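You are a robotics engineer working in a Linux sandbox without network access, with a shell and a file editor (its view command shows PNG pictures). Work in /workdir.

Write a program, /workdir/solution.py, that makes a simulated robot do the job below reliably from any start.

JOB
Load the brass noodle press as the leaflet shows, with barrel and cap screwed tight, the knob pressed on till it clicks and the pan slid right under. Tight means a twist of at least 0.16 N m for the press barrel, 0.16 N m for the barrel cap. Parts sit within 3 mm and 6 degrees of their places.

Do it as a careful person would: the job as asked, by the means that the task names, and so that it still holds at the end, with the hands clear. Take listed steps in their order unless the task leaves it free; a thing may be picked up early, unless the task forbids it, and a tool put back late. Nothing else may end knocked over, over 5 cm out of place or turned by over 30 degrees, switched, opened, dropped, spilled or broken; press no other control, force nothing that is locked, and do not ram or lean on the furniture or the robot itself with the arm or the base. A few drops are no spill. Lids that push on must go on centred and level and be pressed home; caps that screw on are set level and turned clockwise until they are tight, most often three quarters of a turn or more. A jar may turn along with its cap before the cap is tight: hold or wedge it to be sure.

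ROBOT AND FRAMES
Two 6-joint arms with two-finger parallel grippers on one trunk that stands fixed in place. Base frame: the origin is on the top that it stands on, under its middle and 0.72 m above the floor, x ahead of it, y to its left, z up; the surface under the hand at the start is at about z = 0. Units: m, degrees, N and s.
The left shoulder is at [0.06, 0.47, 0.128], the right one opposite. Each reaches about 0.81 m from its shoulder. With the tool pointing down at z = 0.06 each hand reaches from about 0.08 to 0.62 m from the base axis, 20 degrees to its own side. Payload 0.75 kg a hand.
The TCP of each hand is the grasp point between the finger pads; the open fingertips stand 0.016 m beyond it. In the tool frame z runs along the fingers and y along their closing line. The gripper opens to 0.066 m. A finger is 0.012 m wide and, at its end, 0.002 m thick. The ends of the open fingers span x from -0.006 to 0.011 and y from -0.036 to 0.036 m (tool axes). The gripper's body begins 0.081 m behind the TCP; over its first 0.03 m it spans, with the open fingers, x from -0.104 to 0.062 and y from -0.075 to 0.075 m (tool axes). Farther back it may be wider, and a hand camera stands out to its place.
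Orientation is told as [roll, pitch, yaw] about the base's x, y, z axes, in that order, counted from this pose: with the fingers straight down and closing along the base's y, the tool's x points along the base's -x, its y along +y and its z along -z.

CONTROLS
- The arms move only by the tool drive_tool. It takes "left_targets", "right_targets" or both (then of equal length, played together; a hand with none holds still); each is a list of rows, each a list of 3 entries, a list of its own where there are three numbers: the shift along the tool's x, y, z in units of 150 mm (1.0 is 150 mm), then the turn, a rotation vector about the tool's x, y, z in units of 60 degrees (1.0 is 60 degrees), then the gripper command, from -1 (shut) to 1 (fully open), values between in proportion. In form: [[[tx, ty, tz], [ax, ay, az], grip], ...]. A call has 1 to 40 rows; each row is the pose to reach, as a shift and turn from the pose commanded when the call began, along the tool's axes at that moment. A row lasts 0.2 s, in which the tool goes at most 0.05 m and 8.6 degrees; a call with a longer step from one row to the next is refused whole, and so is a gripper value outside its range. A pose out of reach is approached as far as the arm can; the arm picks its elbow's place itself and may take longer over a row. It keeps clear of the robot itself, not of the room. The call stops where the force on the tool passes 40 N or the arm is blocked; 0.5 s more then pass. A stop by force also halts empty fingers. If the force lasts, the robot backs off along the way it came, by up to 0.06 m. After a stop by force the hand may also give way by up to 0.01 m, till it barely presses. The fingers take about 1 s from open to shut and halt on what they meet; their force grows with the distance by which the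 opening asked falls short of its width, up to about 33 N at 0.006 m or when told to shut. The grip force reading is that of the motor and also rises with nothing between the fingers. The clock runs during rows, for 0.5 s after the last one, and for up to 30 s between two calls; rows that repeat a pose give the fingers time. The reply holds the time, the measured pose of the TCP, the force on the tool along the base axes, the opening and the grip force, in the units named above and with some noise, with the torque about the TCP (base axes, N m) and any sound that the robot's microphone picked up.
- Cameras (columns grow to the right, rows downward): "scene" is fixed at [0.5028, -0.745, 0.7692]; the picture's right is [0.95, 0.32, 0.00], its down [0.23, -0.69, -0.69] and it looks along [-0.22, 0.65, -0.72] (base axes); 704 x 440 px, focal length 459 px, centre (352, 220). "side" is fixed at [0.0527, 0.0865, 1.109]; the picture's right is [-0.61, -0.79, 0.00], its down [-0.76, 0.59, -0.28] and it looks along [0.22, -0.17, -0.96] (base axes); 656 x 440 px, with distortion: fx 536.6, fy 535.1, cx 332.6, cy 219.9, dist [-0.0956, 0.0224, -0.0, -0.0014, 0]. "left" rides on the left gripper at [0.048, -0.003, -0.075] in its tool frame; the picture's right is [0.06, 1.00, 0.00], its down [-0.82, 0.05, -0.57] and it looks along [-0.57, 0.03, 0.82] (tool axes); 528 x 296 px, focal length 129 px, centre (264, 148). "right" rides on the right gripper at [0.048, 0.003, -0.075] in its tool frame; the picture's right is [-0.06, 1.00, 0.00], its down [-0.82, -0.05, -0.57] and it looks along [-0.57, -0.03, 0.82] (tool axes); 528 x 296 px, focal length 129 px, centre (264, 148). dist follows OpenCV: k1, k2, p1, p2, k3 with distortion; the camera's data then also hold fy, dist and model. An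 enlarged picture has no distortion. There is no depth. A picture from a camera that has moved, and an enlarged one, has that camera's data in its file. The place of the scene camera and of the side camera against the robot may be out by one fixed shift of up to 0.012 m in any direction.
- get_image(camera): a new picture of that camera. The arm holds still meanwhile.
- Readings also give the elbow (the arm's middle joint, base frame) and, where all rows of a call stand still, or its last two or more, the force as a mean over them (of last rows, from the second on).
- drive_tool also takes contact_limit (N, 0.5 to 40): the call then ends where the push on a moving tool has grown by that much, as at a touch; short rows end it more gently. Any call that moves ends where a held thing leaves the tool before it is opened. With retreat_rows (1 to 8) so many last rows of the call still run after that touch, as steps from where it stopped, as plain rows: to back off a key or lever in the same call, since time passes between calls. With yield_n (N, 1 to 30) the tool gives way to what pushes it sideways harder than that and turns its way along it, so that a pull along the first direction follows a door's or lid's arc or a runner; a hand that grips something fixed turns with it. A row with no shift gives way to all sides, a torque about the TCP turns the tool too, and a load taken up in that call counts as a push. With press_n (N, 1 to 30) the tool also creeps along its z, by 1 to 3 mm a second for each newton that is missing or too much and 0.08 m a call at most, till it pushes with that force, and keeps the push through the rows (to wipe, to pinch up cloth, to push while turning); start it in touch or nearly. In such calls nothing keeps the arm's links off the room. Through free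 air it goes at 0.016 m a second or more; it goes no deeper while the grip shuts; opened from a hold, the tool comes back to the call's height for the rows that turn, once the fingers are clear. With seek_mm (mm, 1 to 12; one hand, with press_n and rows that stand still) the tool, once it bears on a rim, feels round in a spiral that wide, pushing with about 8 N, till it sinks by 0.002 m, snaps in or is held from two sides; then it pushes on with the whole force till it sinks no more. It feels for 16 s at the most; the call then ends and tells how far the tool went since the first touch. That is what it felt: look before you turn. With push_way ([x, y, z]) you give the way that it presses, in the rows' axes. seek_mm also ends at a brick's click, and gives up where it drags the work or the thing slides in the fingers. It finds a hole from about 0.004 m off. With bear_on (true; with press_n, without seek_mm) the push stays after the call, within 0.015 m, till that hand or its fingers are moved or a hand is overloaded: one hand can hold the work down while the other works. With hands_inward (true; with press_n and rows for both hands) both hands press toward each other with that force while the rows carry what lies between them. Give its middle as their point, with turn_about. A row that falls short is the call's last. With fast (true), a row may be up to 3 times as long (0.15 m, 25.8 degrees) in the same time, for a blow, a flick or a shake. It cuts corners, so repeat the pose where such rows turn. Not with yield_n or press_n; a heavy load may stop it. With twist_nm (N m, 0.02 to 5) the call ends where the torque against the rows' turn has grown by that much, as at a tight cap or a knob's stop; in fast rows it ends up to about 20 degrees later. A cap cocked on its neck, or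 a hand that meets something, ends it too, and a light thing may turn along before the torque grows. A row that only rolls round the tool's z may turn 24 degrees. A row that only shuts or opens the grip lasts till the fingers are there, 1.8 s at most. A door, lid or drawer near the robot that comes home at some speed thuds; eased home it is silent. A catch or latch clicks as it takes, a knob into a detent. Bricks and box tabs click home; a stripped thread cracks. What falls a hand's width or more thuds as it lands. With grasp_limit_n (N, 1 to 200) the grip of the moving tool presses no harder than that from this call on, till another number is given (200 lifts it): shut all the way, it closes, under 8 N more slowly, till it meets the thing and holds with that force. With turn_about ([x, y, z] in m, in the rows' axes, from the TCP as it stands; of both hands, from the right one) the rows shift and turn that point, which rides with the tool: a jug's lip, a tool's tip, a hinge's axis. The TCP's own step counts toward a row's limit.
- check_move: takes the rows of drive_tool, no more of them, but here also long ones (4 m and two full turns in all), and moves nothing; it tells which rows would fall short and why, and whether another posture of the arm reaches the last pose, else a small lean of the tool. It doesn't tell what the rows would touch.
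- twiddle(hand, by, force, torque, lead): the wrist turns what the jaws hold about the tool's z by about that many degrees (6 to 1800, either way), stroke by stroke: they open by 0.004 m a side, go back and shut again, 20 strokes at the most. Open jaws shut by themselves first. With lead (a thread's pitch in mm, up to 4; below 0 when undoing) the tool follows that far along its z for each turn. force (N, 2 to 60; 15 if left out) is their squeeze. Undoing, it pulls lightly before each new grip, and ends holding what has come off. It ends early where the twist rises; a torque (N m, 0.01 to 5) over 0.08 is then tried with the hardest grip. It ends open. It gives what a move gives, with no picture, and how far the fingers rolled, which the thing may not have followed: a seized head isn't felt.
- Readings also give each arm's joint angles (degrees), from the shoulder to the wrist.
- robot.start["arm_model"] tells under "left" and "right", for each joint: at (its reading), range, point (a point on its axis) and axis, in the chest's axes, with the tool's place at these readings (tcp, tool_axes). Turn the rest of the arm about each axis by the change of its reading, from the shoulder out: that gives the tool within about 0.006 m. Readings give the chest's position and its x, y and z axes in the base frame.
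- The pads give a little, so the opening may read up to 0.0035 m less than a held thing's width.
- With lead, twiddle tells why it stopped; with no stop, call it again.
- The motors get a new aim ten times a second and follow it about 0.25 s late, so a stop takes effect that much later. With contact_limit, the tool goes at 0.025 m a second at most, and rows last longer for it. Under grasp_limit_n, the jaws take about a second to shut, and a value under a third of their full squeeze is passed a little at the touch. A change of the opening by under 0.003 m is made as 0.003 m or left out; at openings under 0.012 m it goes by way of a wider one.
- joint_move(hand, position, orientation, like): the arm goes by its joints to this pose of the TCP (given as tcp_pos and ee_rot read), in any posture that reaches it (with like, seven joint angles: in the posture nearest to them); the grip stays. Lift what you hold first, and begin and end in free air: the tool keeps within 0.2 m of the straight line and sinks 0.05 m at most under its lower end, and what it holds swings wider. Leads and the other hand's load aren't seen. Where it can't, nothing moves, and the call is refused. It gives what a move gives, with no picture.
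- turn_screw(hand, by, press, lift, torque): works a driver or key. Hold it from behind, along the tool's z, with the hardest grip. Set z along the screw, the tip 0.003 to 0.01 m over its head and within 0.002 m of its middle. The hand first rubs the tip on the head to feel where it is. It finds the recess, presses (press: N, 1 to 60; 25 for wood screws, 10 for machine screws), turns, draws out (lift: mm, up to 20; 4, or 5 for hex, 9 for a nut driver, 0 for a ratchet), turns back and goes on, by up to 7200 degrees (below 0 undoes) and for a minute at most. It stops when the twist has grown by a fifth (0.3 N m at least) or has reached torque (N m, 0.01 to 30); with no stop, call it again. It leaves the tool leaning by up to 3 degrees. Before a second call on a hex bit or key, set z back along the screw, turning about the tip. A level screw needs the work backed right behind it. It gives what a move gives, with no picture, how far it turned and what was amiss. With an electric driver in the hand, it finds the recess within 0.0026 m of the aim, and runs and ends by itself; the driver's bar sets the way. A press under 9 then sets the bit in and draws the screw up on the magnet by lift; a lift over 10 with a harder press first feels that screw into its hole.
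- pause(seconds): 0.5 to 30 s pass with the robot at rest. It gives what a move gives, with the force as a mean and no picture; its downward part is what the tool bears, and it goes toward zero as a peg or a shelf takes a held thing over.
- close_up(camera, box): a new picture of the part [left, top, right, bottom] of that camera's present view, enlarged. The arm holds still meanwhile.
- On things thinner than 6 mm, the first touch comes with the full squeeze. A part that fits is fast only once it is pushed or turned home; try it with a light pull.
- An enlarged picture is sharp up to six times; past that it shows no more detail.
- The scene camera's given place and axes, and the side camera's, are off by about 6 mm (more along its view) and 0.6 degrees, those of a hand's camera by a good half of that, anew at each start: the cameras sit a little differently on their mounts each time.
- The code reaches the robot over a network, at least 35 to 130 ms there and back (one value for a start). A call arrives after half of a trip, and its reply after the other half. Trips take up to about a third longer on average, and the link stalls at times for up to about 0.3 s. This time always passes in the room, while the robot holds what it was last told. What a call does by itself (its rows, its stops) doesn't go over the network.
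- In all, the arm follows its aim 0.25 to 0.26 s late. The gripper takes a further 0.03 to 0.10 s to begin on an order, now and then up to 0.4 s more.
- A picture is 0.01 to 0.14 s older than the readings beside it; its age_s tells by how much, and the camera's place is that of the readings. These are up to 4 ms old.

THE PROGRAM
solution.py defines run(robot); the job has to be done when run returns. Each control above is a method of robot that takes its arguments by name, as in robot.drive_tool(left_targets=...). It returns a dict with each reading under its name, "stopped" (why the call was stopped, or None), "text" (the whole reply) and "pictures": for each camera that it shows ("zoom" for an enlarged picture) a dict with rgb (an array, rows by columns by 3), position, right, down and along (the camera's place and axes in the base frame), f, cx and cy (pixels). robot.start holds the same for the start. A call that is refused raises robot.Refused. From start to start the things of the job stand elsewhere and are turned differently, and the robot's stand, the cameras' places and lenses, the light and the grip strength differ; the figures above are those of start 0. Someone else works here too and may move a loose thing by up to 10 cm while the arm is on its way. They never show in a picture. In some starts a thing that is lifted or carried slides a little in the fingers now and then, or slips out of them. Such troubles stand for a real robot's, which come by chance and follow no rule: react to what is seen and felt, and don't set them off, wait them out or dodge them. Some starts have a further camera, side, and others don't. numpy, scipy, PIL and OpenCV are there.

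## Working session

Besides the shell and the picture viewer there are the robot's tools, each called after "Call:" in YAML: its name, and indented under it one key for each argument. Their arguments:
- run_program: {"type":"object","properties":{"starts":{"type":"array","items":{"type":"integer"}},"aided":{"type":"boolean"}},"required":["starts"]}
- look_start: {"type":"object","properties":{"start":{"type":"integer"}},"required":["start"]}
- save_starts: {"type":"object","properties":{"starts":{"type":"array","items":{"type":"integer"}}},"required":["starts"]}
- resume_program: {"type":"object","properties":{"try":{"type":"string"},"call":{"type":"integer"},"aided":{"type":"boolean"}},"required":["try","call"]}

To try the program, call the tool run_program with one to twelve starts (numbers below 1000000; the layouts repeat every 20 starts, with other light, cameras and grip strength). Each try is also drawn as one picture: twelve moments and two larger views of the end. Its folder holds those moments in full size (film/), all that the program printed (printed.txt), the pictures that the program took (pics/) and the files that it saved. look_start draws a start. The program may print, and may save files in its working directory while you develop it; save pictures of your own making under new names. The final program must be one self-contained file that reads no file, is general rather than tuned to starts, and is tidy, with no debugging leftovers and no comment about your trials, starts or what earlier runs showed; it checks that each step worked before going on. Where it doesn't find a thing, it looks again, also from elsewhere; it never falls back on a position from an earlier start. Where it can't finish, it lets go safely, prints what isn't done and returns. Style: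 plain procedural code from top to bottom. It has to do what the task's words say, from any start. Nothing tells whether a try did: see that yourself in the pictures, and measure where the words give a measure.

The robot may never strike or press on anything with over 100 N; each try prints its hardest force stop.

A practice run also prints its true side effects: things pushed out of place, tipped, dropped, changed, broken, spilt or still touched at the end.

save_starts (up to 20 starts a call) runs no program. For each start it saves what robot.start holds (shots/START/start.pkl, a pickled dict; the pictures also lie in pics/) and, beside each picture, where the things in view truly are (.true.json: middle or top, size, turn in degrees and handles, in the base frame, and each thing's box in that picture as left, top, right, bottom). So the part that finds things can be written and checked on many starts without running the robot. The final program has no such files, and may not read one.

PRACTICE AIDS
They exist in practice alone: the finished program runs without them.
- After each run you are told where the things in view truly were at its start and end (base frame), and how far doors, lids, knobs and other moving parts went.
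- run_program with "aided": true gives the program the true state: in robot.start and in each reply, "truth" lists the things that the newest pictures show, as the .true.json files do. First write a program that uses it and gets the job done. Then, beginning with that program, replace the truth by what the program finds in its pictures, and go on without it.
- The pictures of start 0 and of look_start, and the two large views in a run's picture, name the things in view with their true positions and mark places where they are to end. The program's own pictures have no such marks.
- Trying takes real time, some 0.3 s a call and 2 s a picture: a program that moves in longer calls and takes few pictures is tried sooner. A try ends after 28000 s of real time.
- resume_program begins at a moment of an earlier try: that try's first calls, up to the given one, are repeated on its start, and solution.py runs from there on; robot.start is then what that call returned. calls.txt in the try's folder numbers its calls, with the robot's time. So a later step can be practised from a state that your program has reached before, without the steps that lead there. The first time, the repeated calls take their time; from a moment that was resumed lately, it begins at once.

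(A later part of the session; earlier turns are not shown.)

```bash
cd /workdir && ls && wc -l src/* && cat build.sh && cat src/1_geom.py src/2_shapes.py
```

```text
__pycache__
build.sh
dev
pics
runs
shots
solution.py
src
start0
   99 src/1_geom.py
  120 src/2_shapes.py
  268 src/3_vision.py
  231 src/4_arm.py
  137 src/5_room.py
  204 src/6_look.py
  134 src/7_find.py
  247 src/8_handle.py
  329 src/9_job.py
 1769 total
#!/bin/bash
# usage: build.sh            final program
#        build.sh dev/x.py   with development hooks
cd /workdir
if [ $# -eq 0 ]; then cat src/*.py > solution.py; else cat src/*.py dev/hooks.py "$@" > solution.py; fi
python3 -m py_compile solution.py && python3 -m pyflakes solution.py 2>/dev/null | head
"""Loads the brass noodle press in the leaflet's order: die cup, dough, barrel,
piston, cap, knob, pan.

Everything is found by fitting the outlines of small 3D models to the pictures.
The stand is fixed to the table, so its outline also tells where each hand
truly is. Poses are 4 x 4 matrices in the base frame; lengths are in metres
(model shapes in millimetres) and angles in radians.
"""
from functools import lru_cache

import cv2
import numpy as np
from scipy.optimize import least_squares
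from scipy.spatial.transform import Rotation

MM = 0.001
DEG = np.pi / 180
X, Y, Z = range(3)


# ---------------------------------------------------------------- poses

def norm(v):
    return np.linalg.norm(v, axis=-1)


def unit(v):
    return v / np.maximum(norm(v), 1e-12)[..., None]


def ramp(value, zero, one):
    return np.clip((value - zero) / (one - zero), 0, 1)


def shift(x, y, z):
    x, y, z = np.broadcast_arrays(x, y, z)
    pose = np.tile(np.eye(4), x.shape + (1, 1))
    pose[..., :3, 3] = np.stack([x, y, z], -1)
    return pose


def turn(axis, angle):
    i, j = (axis + 1) % 3, (axis + 2) % 3
    pose = np.tile(np.eye(4), np.shape(angle) + (1, 1))
    pose[..., i, i] = pose[..., j, j] = np.cos(angle)
    pose[..., j, i] = np.sin(angle)
    pose[..., i, j] = -np.sin(angle)
    return pose


def from_vector(vector):
    """The pose made of a shift and a rotation vector."""
    pose = shift(*vector[:3])
    pose[:3, :3] = Rotation.from_rotvec(vector[3:]).as_matrix()
    return pose


def to_vector(pose):
    return np.r_[pose[:3, 3], Rotation.from_matrix(pose[:3, :3]).as_rotvec()]


def inv(pose):
    return np.linalg.inv(pose)


def apply(pose, points):
    points = np.asarray(points, float)
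    if pose.ndim == 2:
        return points @ pose[:3, :3].T + pose[:3, 3]
    return points @ np.swapaxes(pose[..., :3, :3], -1, -2) + pose[..., None, :3, 3]


def lean_of(pose):
    """The angle between a pose's z axis and the vertical."""
    return np.arccos(np.clip(pose[..., 2, 2], -1, 1))


def heading_of(pose):
    return np.arctan2(pose[..., 1, 0], pose[..., 0, 0])


def levelled(pose):
    """The pose stood upright by the shortest turn about its origin."""
    axis = np.cross(pose[:3, Z], [0, 0, 1.0])
    out = from_vector(np.r_[0, 0, 0, unit(axis) * lean_of(pose)]) @ pose
    out[:3, 3] = pose[:3, 3]
    return out


def raised(pose, height):
    return shift(0, 0, height) @ pose


DOWN = turn(Y, np.pi)


def hand_pose(x, y, z, heading=0.0, tilt=0.0):
    """Fingers down, then swung by tilt toward the heading."""
    return shift(x, y, z) @ turn(Z, heading) @ turn(Y, -tilt) @ DOWN


# ---------------------------------------------------------------- models

WOOD, BRASS, GREEN, RED, WHITE, SHADED, STEEL, BLACK, ROBOT = range(9)


def loft(rings, paint):
    """A skin of four-sided faces over rings of points, from the bottom up. Each band may have its own paint."""
    points = np.array(rings, float) * MM
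    ahead = np.roll(points, -1, 1)
    faces = np.stack([points[:-1], ahead[:-1], ahead[1:], points[1:]], 2).reshape(-1, 4, 3)
    index = np.arange(len(faces)).reshape(len(points) - 1, -1)
    first = 0 if np.allclose(points[0], points[-1]) else 1
    edges = np.concatenate([np.stack([points[first:-1], ahead[first:-1]], 2).reshape(-1, 2, 3),
                            faces[:, [0, 3]]])
    sides = np.concatenate([np.stack([np.roll(index, 1, 0)[first:], index[first:]], 2).reshape(-1, 2),
                            np.stack([index, np.roll(index, 1, 1)], 2).reshape(-1, 2)])
    normals = unit(np.cross(faces[:, 2] - faces[:, 0], faces[:, 3] - faces[:, 1]))
    sharp = np.sum(normals[sides[:, 0]] * normals[sides[:, 1]], 1) < 0.75
    return dict(faces=faces, normals=normals, paint=(0 * index + np.reshape(paint, (-1, 1))).ravel(),
                edges=edges, sides=sides, sharp=sharp)


def lathe(profile, paint, facets=40):
    """A round body from (radius, height) pairs."""
    angle = np.arange(facets) * 2 * np.pi / facets
    circle = np.c_[np.cos(angle), np.sin(angle)] * (1 + (np.pi / facets) ** 2 / 3)
    return loft([np.c_[r * circle, np.full(facets, z)] for r, z in profile], paint)


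def oblong(xs, ys, z, radius=0.0, inset=0.0):
    """A ring of points round a rectangle whose corners have the given radius."""
    steps = np.linspace(0, np.pi / 2, 4) if radius else np.array([np.pi / 4])
    corners = [(xs[1] - radius, ys[1] - radius), (xs[0] + radius, ys[1] - radius),
               (xs[0] + radius, ys[0] + radius), (xs[1] - radius, ys[0] + radius)]
    return np.array([(x + (radius - inset) * np.cos(a), y + (radius - inset) * np.sin(a), z)
                     for k, (x, y) in enumerate(corners) for a in steps + k * np.pi / 2])


def solid(rings, paint):
    """A loft with both ends closed."""
    ends = [np.tile(np.mean(ring, 0), (len(ring), 1)) for ring in (rings[0], rings[-1])]
    return loft([ends[0], *rings, ends[1]], paint)


def block(xs, ys, zs, paint, radius=0.0):
    """A box, its edges rounded by the given radius."""
    bevel = np.array([(0, 0.99), (0.29, 0.29), (1, 0)] if radius else [(0, 0)]) * radius
    levels = [(zs[0] + rise, inset) for rise, inset in bevel]
    levels += [(zs[1] - rise, inset) for rise, inset in bevel[::-1]]
    return solid([oblong(xs, ys, z, radius, inset) for z, inset in levels], paint)


def join(*bodies):
    first = np.cumsum([0] + [len(body["faces"]) for body in bodies])
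    whole = {key: np.concatenate([body[key] for body in bodies]) for key in bodies[0]}
    whole["sides"] = np.concatenate([body["sides"] + n for body, n in zip(bodies, first)])
    return whole


def moved(body, pose):
    return dict(body, faces=apply(pose, body["faces"]), edges=apply(pose, body["edges"]),
                normals=body["normals"] @ pose[:3, :3].T)


# Sections of a finger in the tool frame: z, x from, x to, thickness.
FINGER = np.array([(-70, -20, 29, 22), (-46, -14, 29, 22), (-38, -12, 22, 22),
                   (-25, -8.7, 16, 18.8), (15.3, -2.1, 7.5, 1.9)])


def fingers(opening, sections=FINGER, paint=ROBOT):
    gap = opening / MM / 2
    return join(*[solid([oblong((x0, x1), sorted((side * gap, side * (gap + thick))), z)
                         for z, x0, x1, thick in sections], paint) for side in (1, -1)])


# Each thing's origin is in the middle of its foot. The pan goes into the stand along +x.
SHAPES = {
    "stand": join(
        block((-42, 42), (-70, 70), (74, 90), WOOD),
        block((-85, 62), (-78, 78), (0, 14), WOOD, 2),
        block((-40, 40), (46, 63.6), (12, 76), WOOD, 2),
        block((-40, 40), (-63.6, -46), (12, 76), WOOD, 2),
        block((46.5, 58.5), (-46, 46), (12, 34), WOOD, 2),
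        lathe([(20.1, 90), (23.5, 90), (23.5, 96.5), (23, 97), (20.6, 97), (20.1, 96.5), (20.1, 90)], BRASS)),
    "die cup": lathe([(0, 0), (18.4, 0), (19, 0.6), (19, 16.3), (18.3, 17), (17.3, 17),
                      (17.3, 2), (0, 2)], BRASS),
    "dough": lathe([(0, 0), (12.6, 0), (15, 2.4), (15, 42.4), (12.6, 44.8), (0, 44.8)], GREEN),
    "barrel": lathe([(24.7, 0), (27.4, 0), (28.1, 0.7), (28.1, 13.7), (27.4, 14.4), (22.9, 14.4),
                     (22.9, 79), (21.9, 80), (21, 80), (20.5, 8), (24.7, 8), (24.7, 0)], BRASS),
    "piston": join(lathe([(0, 0), (18.5, 0), (18.9, 0.4), (18.9, 10.7), (0, 10.7)], [SHADED] * 3 + [WHITE]),
                   lathe([(0, 9), (4.9, 9), (4.9, 86.5), (3.4, 88), (0, 88)], STEEL, 20)),
    "cap": lathe([(5.6, 11.5), (24, 11.5), (24, 0), (27.8, 0), (27.8, 14.4), (25.8, 16.4),
                  (5.6, 16.4), (5.6, 11.5)], BRASS),
    "knob": lathe([(0, 0), (14, 0), (14, 14.8), (19, 14.8), (21, 16.8), (21, 25.8), (19.5, 28.3),
                   (13, 30.6), (0, 31.2)], RED),
    "pan": join(solid([oblong((-50, 50), (-43, 43), z, 9, inset)
                       for z, inset in [(0, 1), (1, 0), (40, 0), (40, 1.6), (2, 1.6)]], STEEL),
                block((-98.5, -50), (-6, 6), (18.5, 37.5), BLACK)),
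    "leaflet": block((0, 3), (-210, 210), (0, 305), WHITE),
    "saucer": lathe([(0, 0), (40, 0), (42, 5), (41, 6), (0, 6)], WHITE),
    "colander": lathe([(0, 0), (55, 0), (50, 18), (76, 40), (98, 75), (112, 122), (118, 125), (110, 125),
                       (96, 75), (74, 42), (48, 20), (0, 20)], STEEL, 28),
}

# The leans (degrees) at which a thing can rest on the table, the likeliest first.
LEANS = {"die cup": (0, 180, 90), "dough": (0, 90), "barrel": (94.6, 0, 180), "piston": (0, 100.5),
         "cap": (0, 180), "knob": (0, 180, 70), "pan": (0,), "leaflet": (30,), "saucer": (0,), "colander": (0,)}


def middle_of(name):
    points = SHAPES[name]["faces"].reshape(-1, 3)
    return np.array([0, 0, points[:, Z].max() / 2])


def at_rest(name, place, lean, heading=0.0):
    """The pose of a thing resting on the table with its middle over a place."""
    pose = shift(*place[:2], 0) @ turn(Z, heading) @ turn(Y, lean * DEG) @ shift(*-middle_of(name))
    return raised(pose, -apply(pose, SHAPES[name]["faces"])[..., Z].min())
```

```bash
cd /workdir && cat src/3_vision.py src/4_arm.py
```

```text
# ---------------------------------------------------------------- pictures

def told_pose(picture):
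    """The camera's pose as the picture tells it: x right, y down, z along."""
    pose = shift(*picture["position"])
    left, _, right = np.linalg.svd(np.c_[picture["right"], picture["down"], picture["along"]])
    pose[:3, :3] = left @ right
    return pose


def view_of(picture, pose, cast_of_camera, covers=()):
    """A picture made ready for fitting. Covers are (body, pose) pairs in front of the scene."""
    rgb = cv2.GaussianBlur(picture["rgb"].astype(np.float32), (0, 0), 0.7) * cast_of_camera
    return dict(pose=pose, f=picture["f"], centre=np.array([picture["cx"], picture["cy"]]),
                size=np.array(rgb.shape[1::-1]), rgb=rgb, covers=list(covers), maps={})


def pixels(view, points):
    """Pixels of points given in the camera's frame."""
    return view["centre"] + view["f"] * points[..., :2] / np.maximum(points[..., 2:], 1e-3)


def project(view, points):
    return pixels(view, apply(inv(view["pose"]), points))


def rays(view, spots):
    return np.concatenate([(spots - view["centre"]) / view["f"], np.ones(spots.shape[:-1] + (1,))], -1)


def at_height(view, spot, height):
    """Where the ray through a pixel comes down to the given height."""
    eye, way = view["pose"][:3, 3], view["pose"][:3, :3] @ rays(view, np.asarray(spot, float))
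    return eye + way * (height - eye[Z]) / min(way[Z], -1e-3)


def sample(image, spots):
    spots = (spots - 0.5).astype(np.float32)
    return cv2.remap(image, spots[..., 0], spots[..., 1], cv2.INTER_LINEAR, borderMode=cv2.BORDER_REPLICATE)


def colour_cast(picture):
    """Gains that give the table top its usual beige in this camera."""
    view = view_of(picture, told_pose(picture), np.float32(1))
    grid = np.stack(np.meshgrid(np.linspace(0.05, 0.4, 36), np.linspace(-0.4, 0.4, 81), [0.0]), -1)
    spots = project(view, grid.reshape(-1, 3))
    colours = sample(view["rgb"], spots[np.all((spots > 0) & (spots < view["size"]), 1)][None])[0]
    colours = colours[colours[:, 1] >= np.percentile(colours[:, 1], 60)]
    ratios = np.median(colours / colours[:, 1:2], 0)
    return np.clip(np.array([1.055, 1, 0.825]) / ratios, 0.85, 1.18).astype(np.float32)


def paint_map(view, paint):
    """For each pixel, from 0 to 1, how much it looks like the given paint."""
    if not view["maps"]:
        logs = np.log(view["rgb"] + 20)
        red, yellow, light = logs[..., 0] - logs[..., 1], logs[..., 1] - logs[..., 2], logs[..., 1]
        table = (ramp(abs(red - 0.05), 0.12, 0.06) * ramp(abs(yellow - 0.2), 0.25, 0.12)
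                 * ramp(light, 4.2, 4.7)).astype(np.float32) + 1e-4

        def around(image):
            small = [cv2.GaussianBlur(cv2.resize(layer, None, fx=0.125, fy=0.125, interpolation=cv2.INTER_AREA),
                                      (0, 0), 5) for layer in (image * table, table)]
            return cv2.resize(small[0] / small[1], tuple(map(int, view["size"])))

        warmth = cv2.GaussianBlur(red + yellow, (0, 0), 0.8)
        paler, lighter = around(warmth) - warmth, light - around(light)
        maps = {
            WOOD: ramp(red, 0.15, 0.26) * ramp(red, 0.85, 0.72) * ramp(yellow - 2.8 * red, 0.15, -0.1),
            BRASS: ramp(yellow + 0.5 * np.clip(lighter, -0.5, 0.2), 0.3, 0.6) * ramp(red, 0.09, 0.17)
            * ramp(yellow - 2.4 * red, -0.1, 0.2),
            GREEN: ramp(red, -0.12, -0.28) * ramp(yellow, 0.2, 0.4),
            RED: ramp(red - 0.3 * yellow, 0.4, 0.65),
            WHITE: ramp(paler + 0.15 * np.clip(lighter, -0.3, 0.2), 0.02, 0.08) * ramp(lighter, -0.6, -0.25),
            STEEL: np.maximum(ramp(paler, 0.02, 0.08), ramp(lighter, -0.15, -0.6)),
            BLACK: ramp(lighter, -0.55, -0.95) * ramp(abs(red - 0.04), 0.22, 0.14),
        }
        maps[SHADED] = 1 - maps[WHITE]
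        view["maps"] = {key: value.astype(np.float32) for key, value in maps.items()}
    return view["maps"][paint]


# ---------------------------------------------------------------- outlines

def cast(body, ways):
    """Depth and face (or -1) that rays from the origin meet first."""
    height = np.sum(body["normals"] * body["faces"][:, 0], 1)
    front = np.flatnonzero(height < 0)
    walls = np.cross(body["faces"][front], np.roll(body["faces"][front], -1, 1)).astype(np.float32)
    inside = np.ones((len(ways), len(front)), bool)
    for k in range(4):
        inside &= ways.astype(np.float32) @ walls[:, k].T <= 1e-12
    ray, face = np.nonzero(inside)
    face = front[face]
    depths = height[face] / np.minimum(np.sum(ways[ray] * body["normals"][face], 1), -1e-9)
    order = np.argsort(-depths)
    depth, met = np.full(len(ways), np.inf), np.full(len(ways), -1)
    depth[ray[order]], met[ray[order]] = depths[order], face[order]
    return depth, met


def outline(view, body, pose, others=()):
    """Points along the body's visible edges, with their outward normals in the picture."""
    into = inv(view["pose"])
    seen = moved(body, into @ pose)
    facing = np.sum(seen["normals"] * seen["faces"][:, 0], 1) < 0
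    first, second = facing[seen["sides"]].T
    use = ((first != second) | (first & second & seen["sharp"])) & (seen["edges"][..., Z].min(1) > 0.012)
    edges, faces = seen["edges"][use], np.where(first, *seen["sides"].T)[use]
    ends = pixels(view, edges)
    lengths = np.minimum(norm(ends[:, 1] - ends[:, 0]), 900)
    step = np.clip(lengths.sum() / 400, 2, 6)
    along = np.arange(step / 2, lengths.sum() - 1e-6, step)
    k = np.searchsorted(np.cumsum(lengths), along)
    points = edges[k, 1] - (edges[k, 1] - edges[k, 0]) * ((np.cumsum(lengths)[k] - along) / lengths[k])[:, None]
    spots = pixels(view, points)
    normals = unit(ends[k, 1] - ends[k, 0]) @ np.array([[0, 1], [-1, 0]])
    inward = pixels(view, points + 1e-4 * unit(seen["faces"][faces[k]].mean(1) - points)) - spots
    normals *= np.where(np.sum(inward * normals, 1) > 0, -1, 1)[:, None]
    within = np.all((spots > 3) & (spots < view["size"] - 3), 1)
    points, spots, normals = points[within], spots[within], normals[within]
    scene = join(seen, *[moved(other, into @ place) for other, place in [*others, *view["covers"]]])
    depth, met = cast(scene, rays(view, np.concatenate([spots + side * normals for side in (0.05, -1.5, 2.5)])))
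    depth, met = depth.reshape(3, -1), met.reshape(3, -1)
    paint = np.where(met < 0, -1, scene["paint"][met])
    clear = ((depth[0] > points[:, Z] - 0.0007) & (depth[2] > points[:, Z] - 0.004)
             & (met[1] >= 0) & (met[1] < len(facing)))
    return dict(points=apply(inv(into @ pose), points[clear]), spots=spots[clear], normals=normals[clear],
                inner=paint[1][clear], border=(paint[1] != paint[2])[clear], share=clear.sum() / max(len(k), 1))


def find_edges(view, line, reach):
    """For each outline point, the offset (pixels) and strength of the likeliest edge near it."""
    step = 0.5 if reach < 12 else 1.0
    side = int(3 / step)
    offsets = step * np.arange(-int(reach / step) - side - 1, int(reach / step) + side + 2)
    spots = line["spots"][:, None] + line["normals"][:, None] * offsets[:, None]
    across = line["normals"][:, None] @ np.array([[0, 1], [-1, 0]])
    colour = sum(sample(view["rgb"], spots + k * across) for k in (-1.3, 0, 1.3)) / 3
    slope = norm(np.gradient(colour, step, axis=1)) / np.sqrt(colour.mean(2) + 20)
    likeness = np.zeros(slope.shape)
    for paint in np.unique(line["inner"]):
        likeness[line["inner"] == paint] = sample(paint_map(view, paint), spots[line["inner"] == paint])
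    total = np.cumsum(likeness, 1)
    i = np.arange(side + 1, len(offsets) - side - 1)
    drop = (total[:, i - 1] - total[:, i - 1 - side] - total[:, i + side] + total[:, i]) / side
    faint = np.isin(line["inner"], (WHITE, SHADED, STEEL))[:, None]
    worth = np.where(line["border"][:, None], np.clip(1.5 * drop, 0.3 * faint, 1), 0.4 if reach < 5 else 0)
    strength = worth * np.minimum(np.sqrt(slope[:, i]), 2) * ramp(slope[:, i], 0.1, 0.4)
    strength *= (slope[:, i] >= slope[:, i - 1]) & (slope[:, i] > slope[:, i + 1])
    best = np.argmax(strength * np.exp(-0.5 * (offsets[i] / reach) ** 2), 1)
    row, k = np.arange(len(best)), i[best]
    before, peak, after = slope[row, k - 1], slope[row, k], slope[row, k + 1]
    between = np.clip(0.5 * (before - after) / np.minimum(before - 2 * peak + after, -1e-6), -1, 1)
    return offsets[k] + step * between, np.minimum(strength[row, best], 1)


def fit(views, body, pose, spread, reach, others=(), pivot=None):
    """Moves a body from the given pose until its outline lies on the pictures' edges.

    Spread is how far the pose may be off (three shifts and three turns, in the frame
    of the pivot) and reach how far from its edges the outline may begin. The result's
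    score is the share of the outline that found an edge.
    """
    middle = apply(pose, body["faces"].mean((0, 1)))
    pivot = shift(*middle) if pivot is None else pivot
    frame, axes = shift(*pivot[:3, 3]), np.kron(np.eye(2), pivot[:3, :3])
    prior, change = axes @ np.diag(np.asarray(spread, float) ** -2) @ axes.T, np.zeros(6)
    scales = [view["f"] / norm(middle - view["pose"][:3, 3]) for view in views]
    stages = int(max(np.log(reach * max(scales) / 2.5), 0) / np.log(1.5)) + 3
    place, known, agree = pose, prior, np.zeros(0)
    for stage in range(stages):
        marks = []
        for view, scale in zip(views, scales):
            line = outline(view, body, place, others)
            if len(line["spots"]) >= 8:
                width = float(np.clip(reach * scale / 1.5 ** max(stage - 1, 0), 2.5, 60))
                marks.append((view, line, width, *find_edges(view, line, width)))
        if not marks:
            return dict(pose=pose, score=0.0, share=0.0, count=0, known=prior)
        for _ in range(3):
            known, pull, agree = prior.copy(), -prior @ change, []
            for view, line, width, offset, strength in marks:
                points = apply(place, line["points"])
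                near = apply(inv(view["pose"]), points)
                miss = offset + np.sum((line["spots"] - pixels(view, near)) * line["normals"], 1)
                way = np.c_[line["normals"], -np.sum(line["normals"] * near[:, :2], 1) / near[:, Z]]
                way = way * view["f"] / near[:, 2:] @ view["pose"][:3, :3].T
                slopes = np.c_[way, np.cross(points - frame[:3, 3] - change[:3], way)]
                weight = strength / (1 + (miss / (0.3 * width)) ** 2) / (0.6 * width) ** 2
                known += slopes.T @ (slopes * weight[:, None])
                pull += slopes.T @ (weight * miss)
                agree.append((ramp(abs(miss), 2.0, 0.8) * ramp(strength, 0.05, 0.3))[line["border"]])
            change += np.linalg.solve(known, pull)
            place = frame @ from_vector(change) @ inv(frame) @ pose
    agree = np.concatenate(agree)
    return dict(pose=place, score=agree.sum() / (len(agree) + 5), count=len(agree), known=known,
                share=max(line["share"] for _, line, *_ in marks))


def silhouette(view, body, pose, paint=None):
    """A mask of the pixels that the body, or its faces of one paint, would cover."""
    mask = np.zeros(view["size"][::-1], np.uint8)
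    faces = apply(inv(view["pose"]) @ pose, body["faces"].reshape(-1, 3)).reshape(-1, 4, 3)
    use = (faces[..., Z].min(1) > 0.005) & (paint is None or body["paint"] == paint)
    for corners in np.clip(pixels(view, faces[use]) - 0.5, -4000, 4000):
        cv2.fillConvexPoly(mask, np.round(corners * 8).astype(np.int32), 1, shift=3)
    return mask


def open_part(view, others):
    """A mask of the pixels that neither the covers nor the other bodies take up."""
    taken = np.zeros(view["size"][::-1], np.uint8)
    for body, pose in [*view["covers"], *others]:
        taken |= silhouette(view, body, pose)
    return 1 - cv2.dilate(taken, np.ones((3, 3), np.uint8))


def paint_match(view, body, pose, reach, usable):
    """Compares the body's silhouette with the picture's paints, for each shift within reach.

    Returns the matches (1 at best), the pixel to which each takes the body's
    middle, and the share of the silhouette that is in plain view.
    """
    centre, size = apply(pose, body["faces"].mean((0, 1))), norm(np.ptp(body["faces"], axis=(0, 1)))
    depth = max(apply(inv(view["pose"]), centre)[Z], 0.02)
    spot, zoom = project(view, centre), min(44 * depth / (size * view["f"]), 2)
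    margin = int(np.clip(reach * view["f"] * zoom / depth, 1, 50))
    patch = dict(view, f=view["f"] * zoom, centre=(view["centre"] - spot) * zoom + 50, size=np.array([100, 100]))
    grid = np.stack(np.meshgrid(*[np.arange(-margin, 100 + margin) - 49.5] * 2), -1) / zoom + spot
    seen = sample(usable, grid) * np.all((grid > 0) & (grid < view["size"]), -1)
    if not seen.any():
        return np.zeros((1, 1)), spot[None, None], 0.0
    paints = np.setdiff1d(body["paint"], SHADED)
    shapes = [silhouette(patch, body, pose, paint) for paint in paints]
    maps = [sample(paint_map(view, paint), grid) for paint in paints]
    whole = silhouette(patch, body, pose)
    halo = cv2.dilate(whole, np.ones((7, 7), np.uint8)) - whole
    pairs = [*zip(maps, shapes), (1 - np.max(maps, 0), halo)]
    matches = sum(cv2.matchTemplate(np.float32(seen * (2 * image - 1)), np.float32(shape), cv2.TM_CCORR)
                  for image, shape in pairs) / (sum(shape.sum() for _, shape in pairs) + 1)
    share = np.sum(seen[margin:-margin, margin:-margin] * whole) / (whole.sum() + 1)
    return matches, grid[50:-49, 50:-49] - 0.5 / zoom, share


def slide(view, body, pose, reach, usable):
    """Shifts a body over the table to its best match with the picture's paints."""
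    for step in (reach, reach / 3):
        matches, spots, _ = paint_match(view, body, pose, step, usable)
        best, centre = np.unravel_index(np.argmax(matches), matches.shape), apply(pose, body["faces"].mean((0, 1)))
        if matches[best] > 0:
            pose = shift(*(at_height(view, spots[best], centre[Z]) - centre)) @ pose
    return pose, float(matches[best])


def patches(view, paint, usable, height):
    """Place and width of each patch of a paint, were it at the given height."""
    mask = cv2.morphologyEx(np.uint8(paint_map(view, paint) * usable > 0.5), cv2.MORPH_OPEN, np.ones((3, 3), np.uint8))
    _, _, stats, centres = cv2.connectedComponentsWithStats(mask)
    found = []
    for area, centre in zip(stats[1:, cv2.CC_STAT_AREA], centres[1:] + 0.5):
        place = at_height(view, centre, height)
        if -0.06 < place[X] < 0.75 and abs(place[Y]) < 0.65:
            depth = apply(inv(view["pose"]), place)[Z]
            found.append((place, np.sqrt(area / norm(rays(view, centre))) * depth / view["f"]))
    return found


# ---------------------------------------------------------------- arms

SIDE = {"left": 1, "right": -1}
UPPER_ARM, FOREARM, HAND_LENGTH, ELBOW_KINK = 0.30594, 0.3, 0.1998, np.arctan2(0.06, 0.3)
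LOWEST = np.array([-150, -90, 17, -150, 14, -170]) * DEG
HIGHEST = np.array([150, 62, 160, 150, 122, 170]) * DEG
FRICTION = np.array([0.16, 0.8, 0.5, 0.12, 0.24, 0.13]) * DEG
STIFFNESS = np.array([43, 265, 227, 10, 37, 10.4])
OPEN = 0.066
PAD = np.array([0.0027, 0, 0.009])


class Setback(Exception):
    """A step did not go as planned."""


def links(arm, joints):
    """The frames of forearm (at the elbow) and tool."""
    swing, shoulder, elbow, twist, bend, roll = np.moveaxis(joints, -1, 0)
    forearm = (shift(*arm["shoulder"]) @ turn(Z, swing) @ turn(Y, shoulder + ELBOW_KINK)
               @ shift(0, 0, UPPER_ARM) @ turn(Y, elbow - ELBOW_KINK))
    return forearm, (forearm @ shift(0, 0, FOREARM) @ turn(Z, twist) @ turn(Y, bend)
                     @ turn(Z, roll) @ shift(0, 0, HAND_LENGTH))


def tool_at(arm, joints):
    return links(arm, joints)[1]


def joints_for(arm, tool):
    """The joint angles that give a tool pose; beyond reach, those of the stretched arm."""
    wrist = tool[..., :3, 3] - tool[..., :3, Z] * HAND_LENGTH - arm["shoulder"]
    swing = np.arctan2(wrist[..., Y], wrist[..., X])
    elbow = np.arccos(np.clip((norm(wrist) ** 2 - UPPER_ARM ** 2 - FOREARM ** 2) / (2 * UPPER_ARM * FOREARM), -1, 1))
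    shoulder = (np.arctan2(norm(wrist[..., :2]), wrist[..., Z])
                - np.arctan2(FOREARM * np.sin(elbow), UPPER_ARM + FOREARM * np.cos(elbow)))
    rest = turn(Y, -shoulder - elbow) @ turn(Z, -swing) @ tool
    return np.stack([swing, shoulder - ELBOW_KINK, elbow + ELBOW_KINK, np.arctan2(rest[..., 1, 2], rest[..., 0, 2]),
                     lean_of(rest), np.arctan2(rest[..., 2, 1], -rest[..., 2, 0])], -1)


def slack(arm, joints):
    """How far the joints stay from the ends of their useful ranges; below 0 is out of reach."""
    read = joints - arm["offsets"]
    margin = np.minimum(read - LOWEST, HIGHEST - read)
    margin[..., 2] = np.minimum(margin[..., 2], joints[..., 2] - LOWEST[2])
    return margin.min(-1)


def read_pose(reply, hand):
    angles = Rotation.from_euler("xyz", reply[hand + "_ee_rot"], degrees=True)
    return from_vector(np.r_[reply[hand + "_tcp_pos"], angles.as_rotvec()]) @ DOWN


def new_arm(robot, hand):
    start = robot.start
    shoulder = np.add(start["arm_model"][hand]["point"][1], start["chest position"])
    picture = start["pictures"][hand]
    arm = dict(robot=robot, hand=hand, shoulder=shoulder, offsets=np.zeros(6), mount=np.eye(4),
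               camera=inv(read_pose(start, hand)) @ told_pose(picture), cast=colour_cast(picture),
               sightings=[], tips=None, way=np.zeros(6), drift=np.zeros(6), asked=OPEN, held=None, gripped=0.0,
               command=None)
    take_readings(arm, start)
    return arm


def take_readings(arm, reply):
    arm["read"] = joints_for(arm, read_pose(reply, arm["hand"]))
    arm["opening"] = reply[arm["hand"] + "_grip_width"]


def true_joints(arm):
    return arm["read"] + arm["offsets"]


def true_tool(arm):
    return tool_at(arm, true_joints(arm))


def lead(arm, joints, way):
    """How far the command must lie beyond the joints, against gravity and friction."""
    forearm = -0.46 * DEG * np.sin(joints[1] + joints[2])
    sag = np.array([0, forearm - 1.25 * DEG * np.sin(joints[1] + ELBOW_KINK), forearm, 0, 0, 0])
    return sag + arm["drift"] + FRICTION * way


def guess_command(arm):
    """After a call that set the command by itself, takes it to be what holds the arm here."""
    arm["way"] = np.zeros(6)
    arm["command"] = arm["read"] + lead(arm, arm["read"], arm["way"])


def reset_command(arm):
    """In free air, gives the arm a known command at the place where it is."""
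    arm["drift"] = np.zeros(6)
    guess_command(arm)
    pose = tool_at(arm, arm["command"])
    angles = Rotation.from_matrix((pose @ DOWN)[:3, :3]).as_euler("xyz", degrees=True)
    take_readings(arm, arm["robot"].joint_move(hand=arm["hand"], position=pose[:3, 3].tolist(),
                                               orientation=angles.tolist()))


def drive(arm, commands, **options):
    """Plays commanded joint angles, one row each, and returns the last reply."""
    for first in range(0, len(commands), 40):
        rows, part = [], commands[first:first + 40]
        for pose in inv(tool_at(arm, arm["command"])) @ tool_at(arm, np.array(part)):
            vector = to_vector(pose)
            rows.append([(vector[:3] / 0.15).tolist(), (vector[3:] / (60 * DEG)).tolist(),
                         float(2 * arm["asked"] / OPEN - 1)])
        reply = arm["robot"].drive_tool(**{arm["hand"] + "_targets": rows}, **options)
        take_readings(arm, reply)
        arm["command"] = part[-1]
        if reply["stopped"]:
            guess_command(arm)
            break
    if arm["held"] and arm["opening"] < 0.6 * arm["gripped"]:
        name, arm["held"] = arm["held"][0], None
        raise Setback(f"the {name} slipped out of the fingers")
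    return reply


def steps_between(arm, first, last, stride):
    """Joint angles from first (left out) to last, with the tool moving by stride at most."""
    count = 1
    while True:
        path = first + np.linspace(0, 1, count + 1)[:, None] * (last - first)
        poses = tool_at(arm, path)
        moves = np.array([to_vector(step) for step in inv(poses[:-1]) @ poses[1:]])
        excess = max(norm(moves[:, :3]).max() / stride, norm(moves[:, 3:]).max() / (7.5 * DEG))
        if excess <= 1:
            return list(path[1:])
        count = max(count + 1, int(count * excess))


def follow(arm, path, stride=0.04, free=True, **options):
    """Moves through true joint angles. In free air it also learns how the joints trail."""
    commands, before, begin = [arm["command"]], arm["read"], arm["read"]
    for joints in np.array(path) - arm["offsets"]:
        moving = abs(joints - before) > 0.02 * DEG
        arm["way"] = np.where(moving, np.sign(joints - before), 0.5 * arm["way"])
        command = joints + lead(arm, joints, arm["way"])
        taut = before + lead(arm, before, arm["way"])
        if norm(joints - before) > 3 * DEG and norm(taut - commands[-1]) > 0.7 * DEG:
            commands += steps_between(arm, commands[-1], taut, 0.04)
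        commands += steps_between(arm, commands[-1], command, stride if len(commands) > 1 else max(stride, 0.025))
        before = joints
    reply = drive(arm, commands[1:], **options)
    if reply["stopped"] and free:
        raise Setback(f"the {arm['hand']} arm was stopped: {reply['stopped']}")
    if free:
        short = np.where(moving, joints - arm["read"], 0)
        arm["drift"] = np.clip(arm["drift"] + 0.4 * short, -0.8 * DEG, 0.8 * DEG)
    return reply


def straight(arm, goal, begin=None):
    """True joint angles along the straight line from the tool's pose to the goal."""
    begin = true_tool(arm) if begin is None else begin
    vector = to_vector(inv(begin) @ goal)
    count = int(max(norm(vector[:3]) / 0.015, norm(vector[3:]) / (5 * DEG))) + 1
    return joints_for(arm, np.array([begin @ from_vector(vector * (k + 1) / count) for k in range(count)]))


def go_straight(arm, goal, stride=0.025, **options):
    return follow(arm, straight(arm, goal), stride, **options)


def steer(arm, move, point):
    """Shifts the command for a point of the tool. The wrist, which sticks least, makes the level part."""
    joints, tool = true_joints(arm), true_tool(arm)
    wrist = apply(tool, [0, 0, -HAND_LENGTH])
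    lever = apply(tool, point) - wrist
    swing = np.array([-move[Y], move[X], 0]) / lever[Z]
    swung = shift(*wrist) @ from_vector(np.r_[0, 0, move[Z] - np.cross(swing, lever)[Z], swing]) @ shift(*-wrist) @ tool
    step, before = joints_for(arm, swung) - joints, arm["way"]
    arm["way"] = np.where((abs(step) > 0.1 * DEG) & [0, 1, 1, 0, 0, 0] & (move[Z] < 0), np.sign(step), before)
    return drive(arm, [arm["command"] + step + 0.6 * FRICTION * (arm["way"] - before)])


def creep(arm, goal, point, gate=0.0, step=0.002, give=0.006):
    """Lowers a point of the tool in short steps to where the goal has it. Returns the height left.

    The point is kept on the goal's vertical, the more strictly the nearer it comes to the
    gate's height over the goal. The descent ends where the tool falls behind by give.
    """
    target, behind, waits = apply(goal, point), 0.0, 0
    while True:
        off = apply(true_tool(arm), point) - target
        if off[Z] < 0.0007 or behind > give:
            return off[Z]
        astray = norm(off[:2]) > 0.0008 + 0.3 * abs(off[Z] - gate) and off[Z] > gate - 0.002 and waits < 4
        waits = waits + 1 if astray else 0
        down = 0.0 if astray else min(max(step, 0.3 * abs(off[Z] - gate)), 3 * step, max(off[Z], 0.0012))
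        gain = 0.4 + 0.5 * ramp(norm(off[:2]), 0.0007, 0.002) if off[Z] > gate - 0.002 else 0.3
        if steer(arm, np.r_[-gain * off[:2], -down], point)["stopped"]:
            raise Setback(f"the {arm['hand']} hand ran into something")
        behind = max(behind + down - (off[Z] + target[Z] - apply(true_tool(arm), point)[Z]), -0.002)


def close_in(arm, goal):
    """Goes to a pose in free air and makes up for what the joints fall short."""
    go_straight(arm, goal, 0.012)
    for _ in range(4):
        if norm(true_tool(arm)[:3, 3] - goal[:3, 3]) > 0.0015:
            drive(arm, [arm["command"] + 0.7 * (joints_for(arm, goal) - true_joints(arm))])


def push(arm, joints, force, stride=0.02):
    """Sets the command so far beyond true joint angles that the pads, if held there, push with a force."""
    pads = apply(tool_at(arm, joints + 1e-4 * np.eye(7, 6)), [PAD])[:, 0]
    command = joints - arm["offsets"] + lead(arm, joints, 0) + (pads[:6] - pads[6]) / 1e-4 @ force / STIFFNESS
    arm["way"] = np.zeros(6)
    return drive(arm, steps_between(arm, arm["command"], command, stride) + [command])


def roll(arm, angle):
    """Turns the last joint alone. Returns the twist that it then bears."""
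    count = int(abs(angle) / (20 * DEG)) + 1
    reply = drive(arm, [arm["command"] + np.eye(6)[5] * angle * (k + 1) / count for k in range(count)])
    if reply["stopped"]:
        raise Setback(f"the {arm['hand']} wrist was stopped: {reply['stopped']}")
    return 0.5 * (reply[arm["hand"] + "_moment"][Z] + STIFFNESS[5] * (arm["command"] - arm["read"])[5])


def set_grip(arm, opening, force=200):
    """Opens or shuts the fingers with the arm at rest."""
    arm["asked"] = float(np.clip(opening, 0, OPEN))
    return drive(arm, [arm["command"]] * 2, grasp_limit_n=force)
```

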